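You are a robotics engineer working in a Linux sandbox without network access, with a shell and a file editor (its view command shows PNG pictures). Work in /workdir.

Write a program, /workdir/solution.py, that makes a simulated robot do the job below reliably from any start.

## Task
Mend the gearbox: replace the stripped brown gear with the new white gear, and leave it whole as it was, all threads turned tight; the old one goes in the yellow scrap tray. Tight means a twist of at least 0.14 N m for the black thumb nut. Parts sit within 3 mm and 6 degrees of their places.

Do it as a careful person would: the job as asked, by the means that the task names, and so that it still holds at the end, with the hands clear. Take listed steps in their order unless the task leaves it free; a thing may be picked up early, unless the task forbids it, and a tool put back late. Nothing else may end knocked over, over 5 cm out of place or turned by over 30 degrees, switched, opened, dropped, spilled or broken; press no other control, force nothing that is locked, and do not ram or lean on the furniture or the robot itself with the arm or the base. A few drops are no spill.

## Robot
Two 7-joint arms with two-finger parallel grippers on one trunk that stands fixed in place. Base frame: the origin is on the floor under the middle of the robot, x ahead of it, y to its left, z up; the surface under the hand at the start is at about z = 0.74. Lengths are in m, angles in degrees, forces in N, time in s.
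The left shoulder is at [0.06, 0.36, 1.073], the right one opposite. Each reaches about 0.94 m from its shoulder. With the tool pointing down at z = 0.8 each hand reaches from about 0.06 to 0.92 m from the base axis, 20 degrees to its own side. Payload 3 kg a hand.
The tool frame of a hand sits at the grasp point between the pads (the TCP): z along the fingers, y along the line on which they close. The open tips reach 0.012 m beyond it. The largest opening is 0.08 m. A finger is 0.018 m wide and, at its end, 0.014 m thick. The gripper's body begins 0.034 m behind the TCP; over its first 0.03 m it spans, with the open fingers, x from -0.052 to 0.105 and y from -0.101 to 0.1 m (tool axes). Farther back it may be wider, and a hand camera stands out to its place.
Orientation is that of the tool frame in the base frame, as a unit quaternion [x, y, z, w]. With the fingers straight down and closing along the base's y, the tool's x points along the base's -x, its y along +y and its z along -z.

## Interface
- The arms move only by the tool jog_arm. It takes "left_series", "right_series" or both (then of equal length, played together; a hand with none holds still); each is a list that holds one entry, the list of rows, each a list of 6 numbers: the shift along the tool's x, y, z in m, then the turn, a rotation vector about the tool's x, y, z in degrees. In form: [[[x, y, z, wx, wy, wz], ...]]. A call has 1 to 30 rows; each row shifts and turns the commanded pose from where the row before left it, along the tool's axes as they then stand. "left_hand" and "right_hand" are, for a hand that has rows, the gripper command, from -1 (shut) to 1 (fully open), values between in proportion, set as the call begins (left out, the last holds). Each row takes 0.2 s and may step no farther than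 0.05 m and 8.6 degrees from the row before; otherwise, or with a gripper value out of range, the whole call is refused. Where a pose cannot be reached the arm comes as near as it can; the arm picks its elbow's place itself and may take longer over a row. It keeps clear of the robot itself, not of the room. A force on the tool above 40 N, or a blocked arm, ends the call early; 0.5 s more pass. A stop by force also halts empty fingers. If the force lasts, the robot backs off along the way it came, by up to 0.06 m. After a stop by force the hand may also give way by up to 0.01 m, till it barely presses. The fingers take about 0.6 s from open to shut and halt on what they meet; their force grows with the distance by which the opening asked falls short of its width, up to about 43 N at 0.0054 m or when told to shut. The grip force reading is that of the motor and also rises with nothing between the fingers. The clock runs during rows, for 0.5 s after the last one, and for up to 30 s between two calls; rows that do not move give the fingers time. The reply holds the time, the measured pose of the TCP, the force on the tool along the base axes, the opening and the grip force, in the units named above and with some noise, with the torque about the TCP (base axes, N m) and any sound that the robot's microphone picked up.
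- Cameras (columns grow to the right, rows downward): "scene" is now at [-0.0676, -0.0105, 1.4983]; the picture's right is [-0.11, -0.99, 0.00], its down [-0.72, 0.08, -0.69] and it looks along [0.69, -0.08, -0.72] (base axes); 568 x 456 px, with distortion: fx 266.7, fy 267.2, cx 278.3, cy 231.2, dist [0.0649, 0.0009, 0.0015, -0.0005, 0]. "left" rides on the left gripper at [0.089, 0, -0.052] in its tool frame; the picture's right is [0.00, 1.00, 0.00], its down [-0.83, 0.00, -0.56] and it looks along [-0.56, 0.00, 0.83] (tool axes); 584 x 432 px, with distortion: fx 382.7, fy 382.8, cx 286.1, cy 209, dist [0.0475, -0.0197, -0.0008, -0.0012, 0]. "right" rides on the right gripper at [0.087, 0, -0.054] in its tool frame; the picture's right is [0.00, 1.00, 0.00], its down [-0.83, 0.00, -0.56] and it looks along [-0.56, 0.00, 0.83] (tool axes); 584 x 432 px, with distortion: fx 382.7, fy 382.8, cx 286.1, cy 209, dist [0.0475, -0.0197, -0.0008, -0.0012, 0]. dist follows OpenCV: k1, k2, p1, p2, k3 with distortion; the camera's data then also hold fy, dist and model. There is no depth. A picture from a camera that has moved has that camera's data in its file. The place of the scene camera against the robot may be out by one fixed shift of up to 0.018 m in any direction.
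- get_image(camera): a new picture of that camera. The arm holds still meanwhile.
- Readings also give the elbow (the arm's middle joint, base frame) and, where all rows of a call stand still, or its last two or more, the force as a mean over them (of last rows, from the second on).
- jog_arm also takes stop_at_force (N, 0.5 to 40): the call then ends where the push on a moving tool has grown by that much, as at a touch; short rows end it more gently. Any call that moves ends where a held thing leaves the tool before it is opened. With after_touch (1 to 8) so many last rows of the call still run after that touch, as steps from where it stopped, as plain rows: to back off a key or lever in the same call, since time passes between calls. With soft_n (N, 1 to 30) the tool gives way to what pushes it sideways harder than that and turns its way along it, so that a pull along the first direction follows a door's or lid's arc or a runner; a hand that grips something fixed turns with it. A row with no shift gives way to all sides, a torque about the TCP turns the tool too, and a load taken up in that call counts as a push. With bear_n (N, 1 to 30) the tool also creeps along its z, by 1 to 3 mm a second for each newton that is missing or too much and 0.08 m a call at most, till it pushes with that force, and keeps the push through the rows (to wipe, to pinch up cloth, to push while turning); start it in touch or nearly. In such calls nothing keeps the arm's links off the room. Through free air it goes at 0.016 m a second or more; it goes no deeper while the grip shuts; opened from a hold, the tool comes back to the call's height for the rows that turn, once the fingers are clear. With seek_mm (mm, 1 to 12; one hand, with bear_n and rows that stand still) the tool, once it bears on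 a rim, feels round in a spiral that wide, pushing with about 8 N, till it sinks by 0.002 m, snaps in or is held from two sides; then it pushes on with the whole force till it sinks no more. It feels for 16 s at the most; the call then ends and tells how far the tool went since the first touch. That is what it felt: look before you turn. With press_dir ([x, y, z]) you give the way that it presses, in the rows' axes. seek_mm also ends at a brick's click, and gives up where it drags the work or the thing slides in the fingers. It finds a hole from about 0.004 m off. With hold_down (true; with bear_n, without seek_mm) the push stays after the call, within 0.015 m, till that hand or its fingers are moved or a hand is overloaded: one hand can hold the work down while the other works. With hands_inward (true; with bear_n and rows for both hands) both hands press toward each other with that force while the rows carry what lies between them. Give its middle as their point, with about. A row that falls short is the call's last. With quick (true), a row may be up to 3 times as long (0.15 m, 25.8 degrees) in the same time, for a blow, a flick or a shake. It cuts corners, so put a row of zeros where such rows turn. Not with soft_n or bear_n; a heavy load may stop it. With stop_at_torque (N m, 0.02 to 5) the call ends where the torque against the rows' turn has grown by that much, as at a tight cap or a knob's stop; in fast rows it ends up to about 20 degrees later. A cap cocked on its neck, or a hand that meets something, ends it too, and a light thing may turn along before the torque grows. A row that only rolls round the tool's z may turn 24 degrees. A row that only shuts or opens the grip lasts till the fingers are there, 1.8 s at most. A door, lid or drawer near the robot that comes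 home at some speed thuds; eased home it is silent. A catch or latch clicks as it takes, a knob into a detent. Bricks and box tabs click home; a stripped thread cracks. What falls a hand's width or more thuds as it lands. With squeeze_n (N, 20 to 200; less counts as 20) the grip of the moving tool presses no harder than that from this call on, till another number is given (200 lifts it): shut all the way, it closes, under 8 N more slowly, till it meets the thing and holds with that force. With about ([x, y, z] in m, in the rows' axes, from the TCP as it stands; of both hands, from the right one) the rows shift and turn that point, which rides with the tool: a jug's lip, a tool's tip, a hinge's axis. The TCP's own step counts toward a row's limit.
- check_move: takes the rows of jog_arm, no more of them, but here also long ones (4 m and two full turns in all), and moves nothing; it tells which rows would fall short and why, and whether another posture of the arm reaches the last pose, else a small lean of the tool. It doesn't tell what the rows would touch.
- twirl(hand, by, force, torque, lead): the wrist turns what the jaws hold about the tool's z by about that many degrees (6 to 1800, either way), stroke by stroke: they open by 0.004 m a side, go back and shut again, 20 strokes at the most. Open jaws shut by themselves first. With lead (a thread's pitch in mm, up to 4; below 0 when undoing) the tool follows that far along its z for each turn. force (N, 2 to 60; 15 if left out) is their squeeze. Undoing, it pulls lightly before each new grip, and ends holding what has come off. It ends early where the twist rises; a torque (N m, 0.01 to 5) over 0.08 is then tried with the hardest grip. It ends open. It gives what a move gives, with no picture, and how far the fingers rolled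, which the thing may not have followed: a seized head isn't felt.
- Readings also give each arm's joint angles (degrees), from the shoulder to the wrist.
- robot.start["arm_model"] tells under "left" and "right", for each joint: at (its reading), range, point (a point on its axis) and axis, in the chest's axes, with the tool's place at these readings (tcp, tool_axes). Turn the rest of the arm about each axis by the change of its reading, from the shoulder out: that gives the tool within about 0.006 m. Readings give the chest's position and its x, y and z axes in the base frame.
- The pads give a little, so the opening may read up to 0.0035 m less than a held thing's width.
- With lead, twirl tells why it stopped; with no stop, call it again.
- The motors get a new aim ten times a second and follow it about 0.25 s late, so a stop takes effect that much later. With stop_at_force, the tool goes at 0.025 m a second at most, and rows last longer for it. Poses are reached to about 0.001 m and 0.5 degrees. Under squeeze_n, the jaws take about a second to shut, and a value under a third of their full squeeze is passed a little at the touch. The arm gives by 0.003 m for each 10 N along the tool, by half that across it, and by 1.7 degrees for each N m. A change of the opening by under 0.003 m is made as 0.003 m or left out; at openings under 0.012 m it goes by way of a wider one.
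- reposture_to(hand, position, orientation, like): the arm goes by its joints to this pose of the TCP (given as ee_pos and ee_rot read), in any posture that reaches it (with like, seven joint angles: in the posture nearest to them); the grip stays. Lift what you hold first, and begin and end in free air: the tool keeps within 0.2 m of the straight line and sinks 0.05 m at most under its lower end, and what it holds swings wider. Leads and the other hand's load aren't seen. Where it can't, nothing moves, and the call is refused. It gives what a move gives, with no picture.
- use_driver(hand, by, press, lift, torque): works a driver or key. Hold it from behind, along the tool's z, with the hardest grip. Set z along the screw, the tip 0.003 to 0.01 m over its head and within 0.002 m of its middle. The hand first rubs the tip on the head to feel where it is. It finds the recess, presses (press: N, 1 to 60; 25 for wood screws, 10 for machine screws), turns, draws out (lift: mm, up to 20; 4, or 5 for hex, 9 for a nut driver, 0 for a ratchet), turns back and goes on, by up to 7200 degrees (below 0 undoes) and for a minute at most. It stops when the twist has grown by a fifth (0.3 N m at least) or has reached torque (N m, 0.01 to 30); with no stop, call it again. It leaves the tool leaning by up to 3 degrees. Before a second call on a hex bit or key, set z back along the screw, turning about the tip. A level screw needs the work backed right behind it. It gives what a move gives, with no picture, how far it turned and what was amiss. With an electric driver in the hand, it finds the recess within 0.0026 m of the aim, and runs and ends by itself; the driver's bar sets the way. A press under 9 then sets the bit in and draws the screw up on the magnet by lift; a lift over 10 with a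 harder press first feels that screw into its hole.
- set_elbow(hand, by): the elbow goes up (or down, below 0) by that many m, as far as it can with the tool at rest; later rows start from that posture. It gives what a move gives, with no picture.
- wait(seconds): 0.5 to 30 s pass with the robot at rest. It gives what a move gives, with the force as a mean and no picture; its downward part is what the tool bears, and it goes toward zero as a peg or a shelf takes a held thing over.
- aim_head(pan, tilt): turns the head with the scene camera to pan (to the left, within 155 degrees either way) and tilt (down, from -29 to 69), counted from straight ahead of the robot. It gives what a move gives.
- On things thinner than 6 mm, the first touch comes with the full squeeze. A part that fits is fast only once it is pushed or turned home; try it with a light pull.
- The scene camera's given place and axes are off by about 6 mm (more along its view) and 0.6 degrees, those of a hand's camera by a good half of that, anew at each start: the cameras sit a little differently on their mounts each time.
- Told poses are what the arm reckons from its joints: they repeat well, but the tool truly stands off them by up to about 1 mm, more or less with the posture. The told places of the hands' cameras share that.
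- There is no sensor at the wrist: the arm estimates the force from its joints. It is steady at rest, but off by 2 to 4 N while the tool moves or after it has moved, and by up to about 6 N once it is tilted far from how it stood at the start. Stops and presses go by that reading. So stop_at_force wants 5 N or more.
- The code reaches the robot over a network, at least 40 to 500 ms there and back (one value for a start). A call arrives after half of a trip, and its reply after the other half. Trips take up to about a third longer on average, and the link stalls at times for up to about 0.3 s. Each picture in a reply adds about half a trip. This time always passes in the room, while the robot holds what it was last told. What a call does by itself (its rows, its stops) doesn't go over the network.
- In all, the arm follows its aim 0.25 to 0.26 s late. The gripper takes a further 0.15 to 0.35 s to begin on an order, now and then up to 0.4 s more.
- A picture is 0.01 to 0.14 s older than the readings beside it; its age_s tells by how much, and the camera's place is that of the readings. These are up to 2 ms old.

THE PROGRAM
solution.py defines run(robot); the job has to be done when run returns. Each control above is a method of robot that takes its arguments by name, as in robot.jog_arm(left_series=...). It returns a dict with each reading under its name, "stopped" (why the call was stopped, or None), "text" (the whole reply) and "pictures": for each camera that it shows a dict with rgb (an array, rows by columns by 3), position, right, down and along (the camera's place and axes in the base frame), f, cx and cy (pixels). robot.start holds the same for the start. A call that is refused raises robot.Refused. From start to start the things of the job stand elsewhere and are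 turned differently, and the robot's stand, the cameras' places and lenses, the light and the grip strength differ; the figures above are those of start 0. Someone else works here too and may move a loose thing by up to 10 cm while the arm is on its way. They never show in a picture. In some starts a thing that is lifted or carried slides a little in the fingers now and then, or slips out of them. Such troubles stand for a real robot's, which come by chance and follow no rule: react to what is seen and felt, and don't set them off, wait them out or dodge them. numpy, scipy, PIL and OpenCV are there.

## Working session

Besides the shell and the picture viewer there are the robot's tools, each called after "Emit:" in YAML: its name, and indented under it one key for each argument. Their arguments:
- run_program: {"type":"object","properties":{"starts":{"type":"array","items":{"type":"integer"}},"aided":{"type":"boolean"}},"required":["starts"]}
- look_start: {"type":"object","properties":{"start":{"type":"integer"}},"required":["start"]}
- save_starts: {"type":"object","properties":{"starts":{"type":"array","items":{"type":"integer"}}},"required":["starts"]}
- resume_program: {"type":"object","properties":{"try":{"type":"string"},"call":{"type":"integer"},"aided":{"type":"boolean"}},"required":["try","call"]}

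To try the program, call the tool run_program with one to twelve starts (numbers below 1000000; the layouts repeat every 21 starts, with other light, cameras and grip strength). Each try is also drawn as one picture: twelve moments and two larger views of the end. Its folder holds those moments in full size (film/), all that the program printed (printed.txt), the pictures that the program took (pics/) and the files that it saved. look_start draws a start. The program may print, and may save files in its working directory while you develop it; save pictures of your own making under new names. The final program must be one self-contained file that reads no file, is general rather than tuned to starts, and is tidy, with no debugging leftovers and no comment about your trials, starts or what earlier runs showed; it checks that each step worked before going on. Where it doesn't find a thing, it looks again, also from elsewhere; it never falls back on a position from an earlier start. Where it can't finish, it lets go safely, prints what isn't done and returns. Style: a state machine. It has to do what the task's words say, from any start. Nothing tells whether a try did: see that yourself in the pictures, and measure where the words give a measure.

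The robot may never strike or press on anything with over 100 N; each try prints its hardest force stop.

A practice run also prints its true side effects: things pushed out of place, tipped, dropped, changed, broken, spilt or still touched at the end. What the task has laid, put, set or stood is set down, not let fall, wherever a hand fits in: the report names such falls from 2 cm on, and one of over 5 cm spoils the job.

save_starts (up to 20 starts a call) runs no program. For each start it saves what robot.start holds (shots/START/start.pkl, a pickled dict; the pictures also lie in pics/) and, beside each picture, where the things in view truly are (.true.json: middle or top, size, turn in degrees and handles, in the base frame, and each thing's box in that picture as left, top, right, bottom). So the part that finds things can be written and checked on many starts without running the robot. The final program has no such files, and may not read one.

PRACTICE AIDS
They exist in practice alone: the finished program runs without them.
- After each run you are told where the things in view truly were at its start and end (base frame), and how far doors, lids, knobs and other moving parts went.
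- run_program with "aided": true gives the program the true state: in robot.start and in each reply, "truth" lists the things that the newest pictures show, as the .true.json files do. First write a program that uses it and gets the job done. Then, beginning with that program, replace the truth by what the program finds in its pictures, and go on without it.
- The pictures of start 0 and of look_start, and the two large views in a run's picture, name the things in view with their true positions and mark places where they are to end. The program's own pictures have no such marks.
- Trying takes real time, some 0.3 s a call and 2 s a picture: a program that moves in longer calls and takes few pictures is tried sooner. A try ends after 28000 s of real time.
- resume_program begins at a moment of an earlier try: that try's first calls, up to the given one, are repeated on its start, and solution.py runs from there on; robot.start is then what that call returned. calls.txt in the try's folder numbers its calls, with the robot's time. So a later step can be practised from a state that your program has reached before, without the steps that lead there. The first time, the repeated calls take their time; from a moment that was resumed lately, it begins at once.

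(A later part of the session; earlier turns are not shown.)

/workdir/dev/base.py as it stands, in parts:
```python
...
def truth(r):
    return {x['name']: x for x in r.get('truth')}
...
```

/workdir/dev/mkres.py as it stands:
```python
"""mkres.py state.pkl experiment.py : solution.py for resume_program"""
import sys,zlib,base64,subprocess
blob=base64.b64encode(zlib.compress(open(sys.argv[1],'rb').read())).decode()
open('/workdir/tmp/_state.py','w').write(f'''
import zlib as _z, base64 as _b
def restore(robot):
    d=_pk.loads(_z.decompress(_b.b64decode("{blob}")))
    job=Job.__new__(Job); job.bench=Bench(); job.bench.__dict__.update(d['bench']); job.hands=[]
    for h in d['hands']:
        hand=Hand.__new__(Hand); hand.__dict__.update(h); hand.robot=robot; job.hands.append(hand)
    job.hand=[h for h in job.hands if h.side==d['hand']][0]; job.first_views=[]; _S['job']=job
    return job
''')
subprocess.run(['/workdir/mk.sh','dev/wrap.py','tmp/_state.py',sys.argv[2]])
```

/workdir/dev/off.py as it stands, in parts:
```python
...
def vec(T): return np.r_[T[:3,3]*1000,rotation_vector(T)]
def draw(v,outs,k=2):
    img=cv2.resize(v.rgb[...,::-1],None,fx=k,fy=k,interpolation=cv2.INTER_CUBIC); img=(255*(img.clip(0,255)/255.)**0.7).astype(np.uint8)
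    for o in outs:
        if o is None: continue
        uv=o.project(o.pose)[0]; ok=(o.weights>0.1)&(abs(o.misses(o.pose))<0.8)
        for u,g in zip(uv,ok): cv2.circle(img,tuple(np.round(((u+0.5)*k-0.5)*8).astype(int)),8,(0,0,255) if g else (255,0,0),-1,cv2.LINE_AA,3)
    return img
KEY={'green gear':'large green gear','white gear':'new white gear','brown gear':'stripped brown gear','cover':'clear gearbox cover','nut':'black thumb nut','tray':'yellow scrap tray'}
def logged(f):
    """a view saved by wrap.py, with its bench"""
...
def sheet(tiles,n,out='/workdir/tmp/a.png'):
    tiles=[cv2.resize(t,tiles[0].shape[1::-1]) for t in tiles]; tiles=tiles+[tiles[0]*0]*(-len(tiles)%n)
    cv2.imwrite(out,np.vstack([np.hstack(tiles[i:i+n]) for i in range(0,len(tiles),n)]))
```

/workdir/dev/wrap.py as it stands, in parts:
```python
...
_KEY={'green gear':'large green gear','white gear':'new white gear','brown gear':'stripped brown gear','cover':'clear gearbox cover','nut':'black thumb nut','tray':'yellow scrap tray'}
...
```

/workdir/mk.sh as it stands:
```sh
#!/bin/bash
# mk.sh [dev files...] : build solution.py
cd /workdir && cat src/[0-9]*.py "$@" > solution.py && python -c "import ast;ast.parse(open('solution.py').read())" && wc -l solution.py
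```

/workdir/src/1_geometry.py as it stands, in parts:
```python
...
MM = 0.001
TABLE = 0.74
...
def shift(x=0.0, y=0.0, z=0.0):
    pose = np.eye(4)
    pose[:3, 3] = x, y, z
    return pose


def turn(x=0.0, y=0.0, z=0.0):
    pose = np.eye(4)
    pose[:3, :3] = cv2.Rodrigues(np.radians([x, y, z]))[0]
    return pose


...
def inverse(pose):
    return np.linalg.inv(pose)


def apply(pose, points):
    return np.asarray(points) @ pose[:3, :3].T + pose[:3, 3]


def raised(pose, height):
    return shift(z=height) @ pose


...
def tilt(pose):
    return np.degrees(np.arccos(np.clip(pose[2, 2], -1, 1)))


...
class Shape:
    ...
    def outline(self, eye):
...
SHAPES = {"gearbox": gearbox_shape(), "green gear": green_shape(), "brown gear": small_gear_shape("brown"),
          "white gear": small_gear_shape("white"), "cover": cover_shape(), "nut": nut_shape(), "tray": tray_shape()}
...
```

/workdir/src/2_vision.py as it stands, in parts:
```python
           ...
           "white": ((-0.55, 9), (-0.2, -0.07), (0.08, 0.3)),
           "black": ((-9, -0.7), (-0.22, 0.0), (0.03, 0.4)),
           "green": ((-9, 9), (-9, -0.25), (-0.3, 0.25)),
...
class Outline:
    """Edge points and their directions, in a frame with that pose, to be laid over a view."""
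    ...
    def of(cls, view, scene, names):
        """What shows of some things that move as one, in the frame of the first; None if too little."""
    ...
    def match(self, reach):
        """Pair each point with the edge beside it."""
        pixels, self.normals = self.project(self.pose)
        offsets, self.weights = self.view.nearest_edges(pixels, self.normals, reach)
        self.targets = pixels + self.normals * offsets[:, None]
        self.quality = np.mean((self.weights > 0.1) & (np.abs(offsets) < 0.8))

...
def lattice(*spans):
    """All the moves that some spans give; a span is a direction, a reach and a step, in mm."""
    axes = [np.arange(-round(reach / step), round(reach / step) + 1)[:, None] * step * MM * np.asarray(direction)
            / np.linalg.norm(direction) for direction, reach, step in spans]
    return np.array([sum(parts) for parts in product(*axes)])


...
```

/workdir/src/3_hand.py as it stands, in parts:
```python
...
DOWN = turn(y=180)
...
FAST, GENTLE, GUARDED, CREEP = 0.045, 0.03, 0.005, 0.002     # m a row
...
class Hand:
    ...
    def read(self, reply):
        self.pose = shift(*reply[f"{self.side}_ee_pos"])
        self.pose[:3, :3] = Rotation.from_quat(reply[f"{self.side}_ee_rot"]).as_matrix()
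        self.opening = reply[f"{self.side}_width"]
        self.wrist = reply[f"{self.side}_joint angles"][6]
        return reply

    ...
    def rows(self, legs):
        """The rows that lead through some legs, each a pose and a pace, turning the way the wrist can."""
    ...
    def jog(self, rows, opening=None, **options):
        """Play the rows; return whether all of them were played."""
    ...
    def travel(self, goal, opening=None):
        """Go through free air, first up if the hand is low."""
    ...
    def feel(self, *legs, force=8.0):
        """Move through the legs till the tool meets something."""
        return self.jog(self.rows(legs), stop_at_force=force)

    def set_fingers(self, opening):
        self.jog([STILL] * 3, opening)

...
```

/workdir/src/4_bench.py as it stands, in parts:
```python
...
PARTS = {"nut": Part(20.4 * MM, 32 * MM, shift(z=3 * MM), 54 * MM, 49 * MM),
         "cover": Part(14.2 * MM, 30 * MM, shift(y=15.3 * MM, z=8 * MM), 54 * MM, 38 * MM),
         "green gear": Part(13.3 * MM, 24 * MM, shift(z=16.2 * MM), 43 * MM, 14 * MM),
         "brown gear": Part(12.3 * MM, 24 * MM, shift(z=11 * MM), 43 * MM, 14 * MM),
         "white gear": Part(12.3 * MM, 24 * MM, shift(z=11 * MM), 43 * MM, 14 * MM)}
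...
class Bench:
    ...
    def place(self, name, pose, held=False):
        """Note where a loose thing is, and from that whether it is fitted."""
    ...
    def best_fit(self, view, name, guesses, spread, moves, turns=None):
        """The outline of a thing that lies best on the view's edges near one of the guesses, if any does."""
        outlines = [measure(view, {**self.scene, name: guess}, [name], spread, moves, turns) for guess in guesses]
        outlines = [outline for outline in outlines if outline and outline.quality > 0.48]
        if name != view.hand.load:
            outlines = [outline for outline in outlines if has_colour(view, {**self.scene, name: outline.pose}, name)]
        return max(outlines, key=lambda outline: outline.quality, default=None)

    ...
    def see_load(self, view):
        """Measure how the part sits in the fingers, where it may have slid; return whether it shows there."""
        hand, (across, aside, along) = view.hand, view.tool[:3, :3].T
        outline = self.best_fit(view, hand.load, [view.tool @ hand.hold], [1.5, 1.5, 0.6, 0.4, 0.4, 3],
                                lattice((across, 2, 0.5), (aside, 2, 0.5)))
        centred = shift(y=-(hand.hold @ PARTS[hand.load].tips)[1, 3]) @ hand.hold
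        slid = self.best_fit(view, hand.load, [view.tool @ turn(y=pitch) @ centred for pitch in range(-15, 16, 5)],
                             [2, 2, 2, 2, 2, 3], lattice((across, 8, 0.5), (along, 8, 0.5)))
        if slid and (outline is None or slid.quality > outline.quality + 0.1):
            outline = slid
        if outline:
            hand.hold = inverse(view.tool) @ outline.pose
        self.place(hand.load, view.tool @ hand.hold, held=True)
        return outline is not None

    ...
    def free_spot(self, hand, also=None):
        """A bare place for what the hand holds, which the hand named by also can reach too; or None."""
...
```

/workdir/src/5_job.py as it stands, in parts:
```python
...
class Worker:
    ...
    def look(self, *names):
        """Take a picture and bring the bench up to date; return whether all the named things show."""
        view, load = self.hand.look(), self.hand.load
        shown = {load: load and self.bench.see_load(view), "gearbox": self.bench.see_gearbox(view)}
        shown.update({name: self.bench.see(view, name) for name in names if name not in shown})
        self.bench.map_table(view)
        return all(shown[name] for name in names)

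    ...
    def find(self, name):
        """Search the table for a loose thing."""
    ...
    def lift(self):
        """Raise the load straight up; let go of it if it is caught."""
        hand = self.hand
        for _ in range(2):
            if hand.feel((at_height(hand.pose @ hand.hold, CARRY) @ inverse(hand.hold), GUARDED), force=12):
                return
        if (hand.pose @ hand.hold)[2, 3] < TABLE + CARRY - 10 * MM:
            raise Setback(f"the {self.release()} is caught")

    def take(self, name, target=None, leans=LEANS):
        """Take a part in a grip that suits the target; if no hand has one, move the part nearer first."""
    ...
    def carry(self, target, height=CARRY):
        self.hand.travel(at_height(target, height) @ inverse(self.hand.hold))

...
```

```bash
cd /workdir && sed -n '/STATE fit_cover/,/STATE fit_nut/p' runs/015_start108/log.txt | cut -c1-200; cat > dev/show.py <<'E'
exec(open('/workdir/dev/off.py').read())
tiles=[]
for f in sys.argv[1:]:
    v=logged(f); outs=[]
    if v.hand.load:
        v.bench.see_load(v); o=Outline.of(v,v.bench.scene,[v.hand.load]); o.match(1.5); outs.append(o)
    tiles.append(draw(v,outs,1.5))
sheet(tiles,min(2,len(tiles)))
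E
python dev/show.py runs/015_start108/v035.pkl runs/015_start108/v036.pkl
```

```text
 368.6 #105 STATE fit_cover
 368.6 #105   choose cover 2.9 right (729.8 -243.7 20.6 h-0.1 t0.3) 0.0s
 372.9 #106     jog_arm right_series=14 right_hand=-0.25 -> 731.1 -242.8 82.1 w=29.9 f=[-0.3, -0.2, 0.0] j7=9.7  
 372.9 #107   LOOK v034 right (731.2 -242.8 82.4 h-0.1 t0.6) load None
 372.9 #107       measure cover 149 q=0.88 (729.8 -259.3 0.8 h-0.2 t0.3) from (729.7 -259.1 0.6 h-0.1 t0.3) TRUE(730 -251 0 y-90 t0)
 372.9 #107     see cover True ['white gear', 'green gear'] 0.2s
 376.7 #108     jog_arm right_series=13 stop_at_force=8.0 -> 729.7 -243.8 19.8 w=29.9 f=[-1.1, -0.2, 1.7] j7=9.2  
 378.5 #109     jog_arm right_series=3 right_hand=-1.0 -> 729.7 -243.8 19.8 w=14.5 f=[-1.0, -0.1, 1.9] j7=9.2  
 382.2 #110     jog_arm right_series=14 stop_at_force=12 -> 729.7 -243.7 89.0 w=14.5 f=[-0.2, 0.7, -1.5] j7=9.3  
 385.5 #111     jog_arm right_series=13 -> 684.8 85.2 89.2 w=14.3 f=[-1.1, -0.8, -0.3] j7=35.9  
 385.5 #112   LOOK v035 right (684.9 85.0 89.8 h-0.1 t0.4) load cover
 385.5 #112       measure cover 99 q=0.47 (689.3 69.4 64.8 h-2.2 t14.8) from (689.8 69.8 71.4 h-0.2 t14.8) TRUE(685 78 60 y-90 t4)
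 385.5 #112       measure cover 92 q=0.54 (687.1 69.7 65.8 h-1.7 t9.1) from (688.2 69.8 71.0 h-0.2 t9.8) TRUE(685 78 60 y-90 t4)
 385.5 #112       measure cover 94 q=0.62 (685.5 69.5 65.6 h-2.4 t3.1) from (686.6 69.8 70.8 h-0.2 t4.8) TRUE(685 78 60 y-90 t4)
 385.5 #112       measure cover 93 q=0.62 (684.5 70.0 64.7 h-1.6 t2.2) from (684.9 69.8 70.7 h-0.2 t0.2) TRUE(685 78 60 y-90 t4)
 385.5 #112       measure cover 97 q=0.55 (683.1 69.8 65.8 h-2.0 t3.4) from (683.2 69.8 70.8 h-0.2 t5.2) TRUE(685 78 60 y-90 t4)
 385.5 #112       measure cover 99 q=0.46 (680.8 69.8 65.6 h-2.1 t9.4) from (681.6 69.8 71.0 h-0.2 t10.2) TRUE(685 78 60 y-90 t4)
 385.5 #112       measure cover 103 q=0.49 (679.2 69.4 64.5 h-3.0 t14.7) from (679.9 69.8 71.3 h-0.2 t15.2) TRUE(685 78 60 y-90 t4)
 385.5 #112     see_load True [ -0.14 -15.05 -25.11] tilt 1.8 0.8s
 385.5 #112       measure gearbox 208 q=0.73 (685.4 70.5 0.9 h-0.0 t0.1) from (684.9 70.2 0.6 h-0.1 t0.1) 
 387.9 #113     jog_arm right_series=2 -> 683.8 85.8 84.3 w=14.3 f=[-0.8, -0.2, -0.6] j7=35.9  
 387.9 #114   LOOK v036 right (683.9 86.0 84.5 h1.6 t2.2) load cover
 387.9 #114       measure cover 92 q=0.61 (684.9 70.3 59.8 h0.1 t0.4) from (684.9 70.3 59.8 h0.1 t0.4) TRUE(684 78 56 y-88 t3)
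 387.9 #114       measure cover 96 q=0.59 (687.7 70.4 61.8 h0.5 t14.0) from (691.4 70.4 60.8 h0.5 t15.3) TRUE(684 78 56 y-88 t3)
 387.9 #114       measure cover 91 q=0.60 (687.0 70.3 61.5 h0.3 t10.8) from (689.3 70.4 60.2 h0.4 t10.3) TRUE(684 78 56 y-88 t3)
 387.9 #114       measure cover 94 q=0.64 (687.3 70.3 58.3 h0.4 t3.8) from (687.1 70.3 59.9 h0.3 t5.3) TRUE(684 78 56 y-88 t3)
 387.9 #114       measure cover 92 q=0.64 (684.5 70.2 60.1 h-0.0 t0.5) from (684.9 70.2 59.8 h0.1 t0.4) TRUE(684 78 56 y-88 t3)
 387.9 #114       measure cover 96 q=0.58 (682.6 70.2 61.2 h0.1 t2.8) from (682.8 70.2 59.8 h0.0 t4.7) TRUE(684 78 56 y-88 t3)
 387.9 #114       measure cover 98 q=0.41 (680.9 70.2 60.2 h0.1 t8.7) from (680.6 70.1 60.0 h-0.0 t9.7) TRUE(684 78 56 y-88 t3)
 387.9 #114       measure cover 100 q=0.50 (678.8 69.9 59.6 h-0.2 t14.0) from (678.4 70.1 60.5 h-0.1 t14.7) TRUE(684 78 56 y-88 t3)
 387.9 #114     see_load True [ -0.18 -15.08 -25.08] tilt 1.8 0.8s
 387.9 #114       measure gearbox 205 q=0.76 (685.3 70.4 0.7 h-0.0 t0.1) from (684.9 70.2 0.6 h-0.1 t0.1) 
 392.9 #115     jog_arm right_series=13 stop_at_force=7 -> 685.1 86.2 62.4 w=14.3 f=[-0.9, 0.9, 0.1] j7=36.1 STOP stopped in row 13 (right hand): the force on the tool changed by as much as was asked;
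 392.9 #115   lower True off [ 0.4   0.18 -1.06]
 394.6 #116     jog_arm right_series=3 right_hand=-0.25 -> 685.1 86.2 62.4 w=30.1 f=[-0.3, 1.2, 0.0] j7=35.7  
 395.9 #117     jog_arm right_series=3 -> 684.9 85.9 107.6 w=30.1 f=[-1.2, -0.9, 0.1] j7=35.6  
 395.9 #118   LOOK v037 right (684.8 86.3 107.8 h1.5 t1.6) load None
 395.9 #118       measure gearbox 207 q=0.86 (685.3 70.6 0.6 h-0.0 t0.1) from (684.9 70.2 0.6 h-0.1 t0.1) 
 395.9 #118       measure cover 145 q=0.86 (685.4 71.0 38.7 h0.7 t0.4) from (685.7 70.8 37.6 h-0.4 t0.3) TRUE(685 79 38 y-89 t0)
 395.9 #118     see cover True ['white gear', 'green gear', 'cover'] 0.1s
 395.9 #118 STATE fit_nut
```

View /workdir/tmp/a.png

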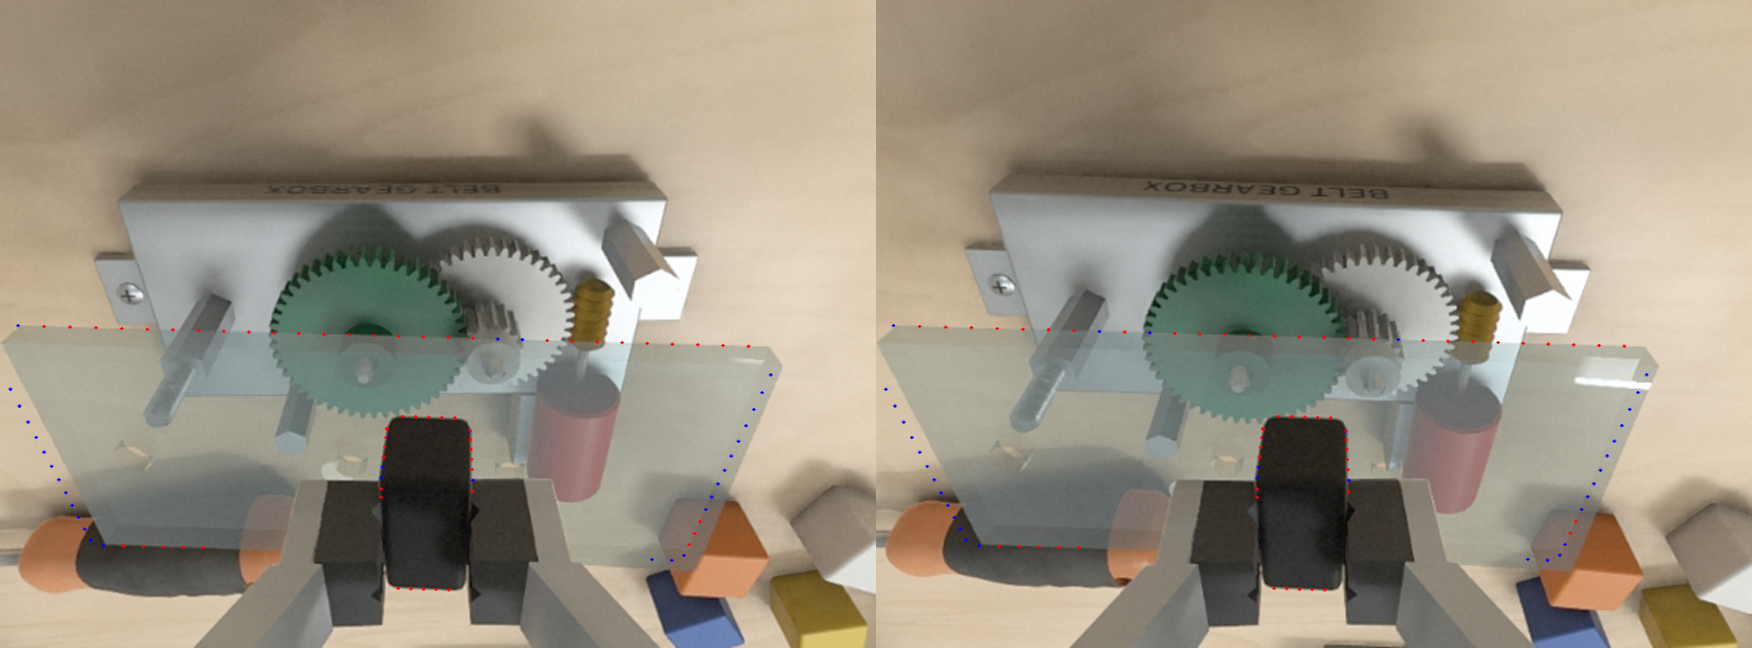

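```bash
cd /workdir && python - <<'E'
def sub(f,a,b):
    s=open(f).read(); assert s.count(a)==1,(f,a,s.count(a)); open(f,'w').write(s.replace(a,b))
J='src/5_job.py'; B='src/4_bench.py'
sub('src/2_vision.py','"black": ((-9, -0.7)','"black": ((-9, -0.5)')
sub(J,'''        for _ in range(2):
            legs = [(raised(tool, slow_from), GUARDED)] if hand.pose[2, 3] > tool[2, 3] + slow_from else []
            hand.feel(*legs, (raised(tool, -4 * MM), CREEP), force=7)
            if hand.pose[2, 3] - tool[2, 3] < tolerance:
                return True
        return False
''','''        above, before = hand.pose[2, 3] - tool[2, 3], np.inf
        while above < before - 1.5 * MM:
            legs = [(raised(tool, slow_from), GUARDED)] if above > slow_from else []
            hand.feel(*legs, (raised(tool, -4 * MM), CREEP), force=7)
            above, before = hand.pose[2, 3] - tool[2, 3], above
            if above < tolerance:
                return True
        return False
''')
sub(B,'''        if slid and (outline is None or slid.quality > outline.quality + 0.1):
''','''        if slid:
            rolls = [view.tool @ turn(x=roll) @ inverse(view.tool) @ slid.pose for roll in (0, -2.5, 2.5, -5, 5, -8, 8)]
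            slid = self.best_fit(view, hand.load, rolls, [2, 2, 2, 3, 3, 3], lattice((across, 2, 0.5), (aside, 1, 0.5), (along, 2, 0.5)))
        if slid and (outline is None or slid.quality > outline.quality + 0.1):
''')
E
cat > dev/t23.py <<'E'
exec(open('/workdir/dev/off.py').read())
for f in sys.argv[1:]:
    v=logged(f); n=v.hand.load; t0=time.time(); ok=v.bench.see_load(v); o=Outline.of(v,v.bench.scene,[n]); o.match(1.5); p=v.bench.scene[n]
    t=v.truth[KEY[n]]
    print(f,ok,f'{o.quality:.2f}',vec(inverse(DOWN)@v.hand.hold),'low',round((apply(p,SHAPES[n].corners)[:,2].min()-TABLE)*1000,1),f'tilt {tilt(p):.1f}',t['foot_top_z'],t['tilt'],f'{time.time()-t0:.1f}s')
E
python dev/t23.py runs/015_start108/v03[56].pkl runs/015_start118/v013.pkl runs/020_start210/v029.pkl runs/014_start12/v0{15,22,23}.pkl
cat > dev/x2.py <<'E'
def _run(robot):
    job=restore(robot); rng=np.random.default_rng(1)
    for name in ('nut','green gear','white gear','cover'):
        for k in range(6):
            try:
                job.take(name); h=job.hand
                target=job.bench.free_spot(h); job.carry(target)
                moving=k%2
                if moving:
                    a=rng.uniform(0,6.28); d=np.array([np.cos(a),np.sin(a),0])
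                    here=h.pose.copy(); h.travel(shift(*(-0.1*d))@here)
                    h.load=None; h.jog(h.rows([(shift(*(0.02*d))@here,0.03)]),PARTS[name].width+0.006)
                else:
                    h.load=None; h.set_fingers(PARTS[name].width+0.006)
                job.bench.place(name,target)
                h.travel(raised(h.pose,0.08),0.08); h.look(); t=_S['truth'].get(_KEY[name])
                print(name,'moving' if moving else 'still',t and (np.round((np.array(t['centre'][:2])-target[:2,3])*1000),t['tilt'],t['foot_top_z']))
                if t is None or t['tilt']>10: break
                job.find(name)
            except Setback as e: print(name,e); break
E
python dev/mkres.py runs/015_start107/s_074_fit_white.pkl dev/x2.py
```

```text
runs/015_start108/v035.pkl True 0.83 [  0.3  -14.27 -25.05   3.4    0.01   0.17] low 61.0 tilt 3.6 [0.8, 0.83] 4 1.1s
runs/015_start108/v036.pkl True 0.84 [  0.28 -14.29 -25.02   3.34   0.03   0.13] low 57.2 tilt 2.5 [0.796, 0.824] 3 1.1s
runs/015_start118/v013.pkl True 0.84 [  0.02  -0.06 -16.36  -0.32  -0.4    2.89] low 68.3 tilt 0.5 [0.808, 0.822] 0 0.6s
runs/020_start210/v029.pkl True 0.84 [  0.2    0.69 -27.89   2.12  -0.52  49.45] low 70.3 tilt 2.1 [0.809, 0.834] 2 1.1s
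runs/014_start12/v015.pkl True 0.82 [ -1.52 -15.32 -22.92  -0.09   7.04  -0.04] low 66.1 tilt 1.0 [0.805, 0.827] 1 1.1s
runs/014_start12/v022.pkl True 0.59 [ -5.09  -0.01 -25.12   6.85  17.01  42.62] low 69.4 tilt 0.2 [0.807, 0.83] 1 1.2s
runs/014_start12/v023.pkl True 0.55 [ -5.48  -0.07 -27.44   7.05  17.27  44.75] low 67.7 tilt 0.6 [0.806, 0.829] 0 1.2s
1493 solution.py
```

Emit:
resume_program:
  try: "runs/015_start107"
  call: 74
  aided: true

```text
start 107: the program ran to its end; ended at 562 s after 144 calls; force stops 0; side effects: gb new on the floor; picture: runs/021_start107/film.png
truly, at the start (base frame, m): new white gear middle [0.711, 0.146, 0.751], turned -177.0 degrees; large green gear middle [0.735, -0.029, 0.766], turned -90.0 degrees; clear gearbox cover middle [0.735, -0.022, 0.788], turned -90.0 degrees; black thumb nut middle [0.735, -0.072, 0.79], turned -90.0 degrees; stripped brown gear middle [0.735, 0.002, 0.765], turned -90.0 degrees; scrap top [0.664, -0.164, 0.744], turned -90.0 degrees; yellow scrap tray middle [0.664, -0.164, 0.751], turned -90.0 degrees; white block middle [0.838, 0.144, 0.752], turned -22.0 degrees; green block middle [0.843, 0.196, 0.752], turned -39.0 degrees; orange block middle [0.843, 0.092, 0.752], turned -5.0 degrees; front carton flap middle [0.878, 0.337, 0.825], turned to 25.0 degrees (shut 180.0, open 0.0)
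truly, at the end (base frame, m): large green gear middle [0.652, -0.008, 0.752], turned -154.0 degrees; clear gearbox cover middle [0.833, -0.34, 0.762], turned -90.0 degrees; black thumb nut middle [0.757, -0.191, 0.751], turned 129.0 degrees; stripped brown gear middle [0.662, -0.163, 0.755], turned -106.0 degrees; scrap top [0.664, -0.164, 0.744], turned -90.0 degrees; parts scale tare button middle [0.874, -0.375, 0.759], slid to -0.0 (shut 0.0, open 0.002); cross screwdriver middle [0.845, -0.16, 0.755], turned -82.0 degrees; yellow scrap tray middle [0.664, -0.164, 0.751], turned -90.0 degrees; parts scale middle [0.96, -0.32, 0.749], turned -90.0 degrees; belt speed dial middle [0.995, 0.026, 0.786], turned to 0.0 degrees (shut -120.0, open 120.0); orange block middle [0.843, 0.092, 0.752], turned -5.0 degrees; blue block middle [0.885, 0.096, 0.752], turned -56.0 degrees; catch tray middle [1.107, -0.07, 0.754], turned -90.0 degrees
truly, parts that move: front carton flap turns from 180 (shut) to 0 (open) degrees: 25 at the start, 25 to 25 on the way, 25 at the end; belt speed dial turns from -120 (shut) to 120 (open) degrees: 0 at the start, 0 to 0 on the way, 0 at the end; right carton flap turns from 180 (shut) to 0 (open) degrees: 38 at the start, 38 to 38 on the way, 38 at the end; belt toggle switch turns from 0 (shut) to 25 (open) degrees: 0 at the start, 0 to 0 on the way, 0 at the end; parts scale tare button slides from 0 (shut) to 2 (open) mm: -0 at the start, -0 to -0 on the way, -0 at the end
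nut still (array([-13., -11.]), 90, [0.739, 0.763])
green gear still (array([-0., -1.]), 0, [0.74, 0.763])
green gear moving (array([85.,  8.]), 0, [0.74, 0.763])
green gear still (array([-3., -2.]), 0, [0.74, 0.763])
green gear moving (array([ 12., -28.]), 180, [0.74, 0.763])
white gear still (array([ 1., -0.]), 0, [0.74, 0.763])
white gear moving (array([-29., -30.]), 0, [0.74, 0.763])
white gear still (array([ 2., -6.]), 0, [0.74, 0.763])
white gear moving (array([-57.,  28.]), 0, [0.74, 0.763])
white gear still (array([-0., -0.]), 0, [0.74, 0.763])
white gear moving (array([-146.,  782.]), 90, [0.731, 0.792])
cover still (array([-0.,  8.]), 0, [0.74, 0.761])
cover moving (array([ 53., -30.]), 26, [0.74, 0.783])
t 561.3
```

```bash
cd /workdir && python - <<'E'
def sub(f,a,b):
    s=open(f).read(); assert s.count(a)==1,(f,a,s.count(a)); open(f,'w').write(s.replace(a,b))
B='src/4_bench.py'
sub(B,'''        outlines = [outline for outline in outlines if outline and outline.quality > 0.48]
''','''        least = 0.42 if name == "brown gear" else 0.48      # a stripped gear lacks some of its teeth
        outlines = [outline for outline in outlines if outline and outline.quality > least]
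''')
E
./mk.sh dev/wrap.py
```

```text
1465 solution.py
```

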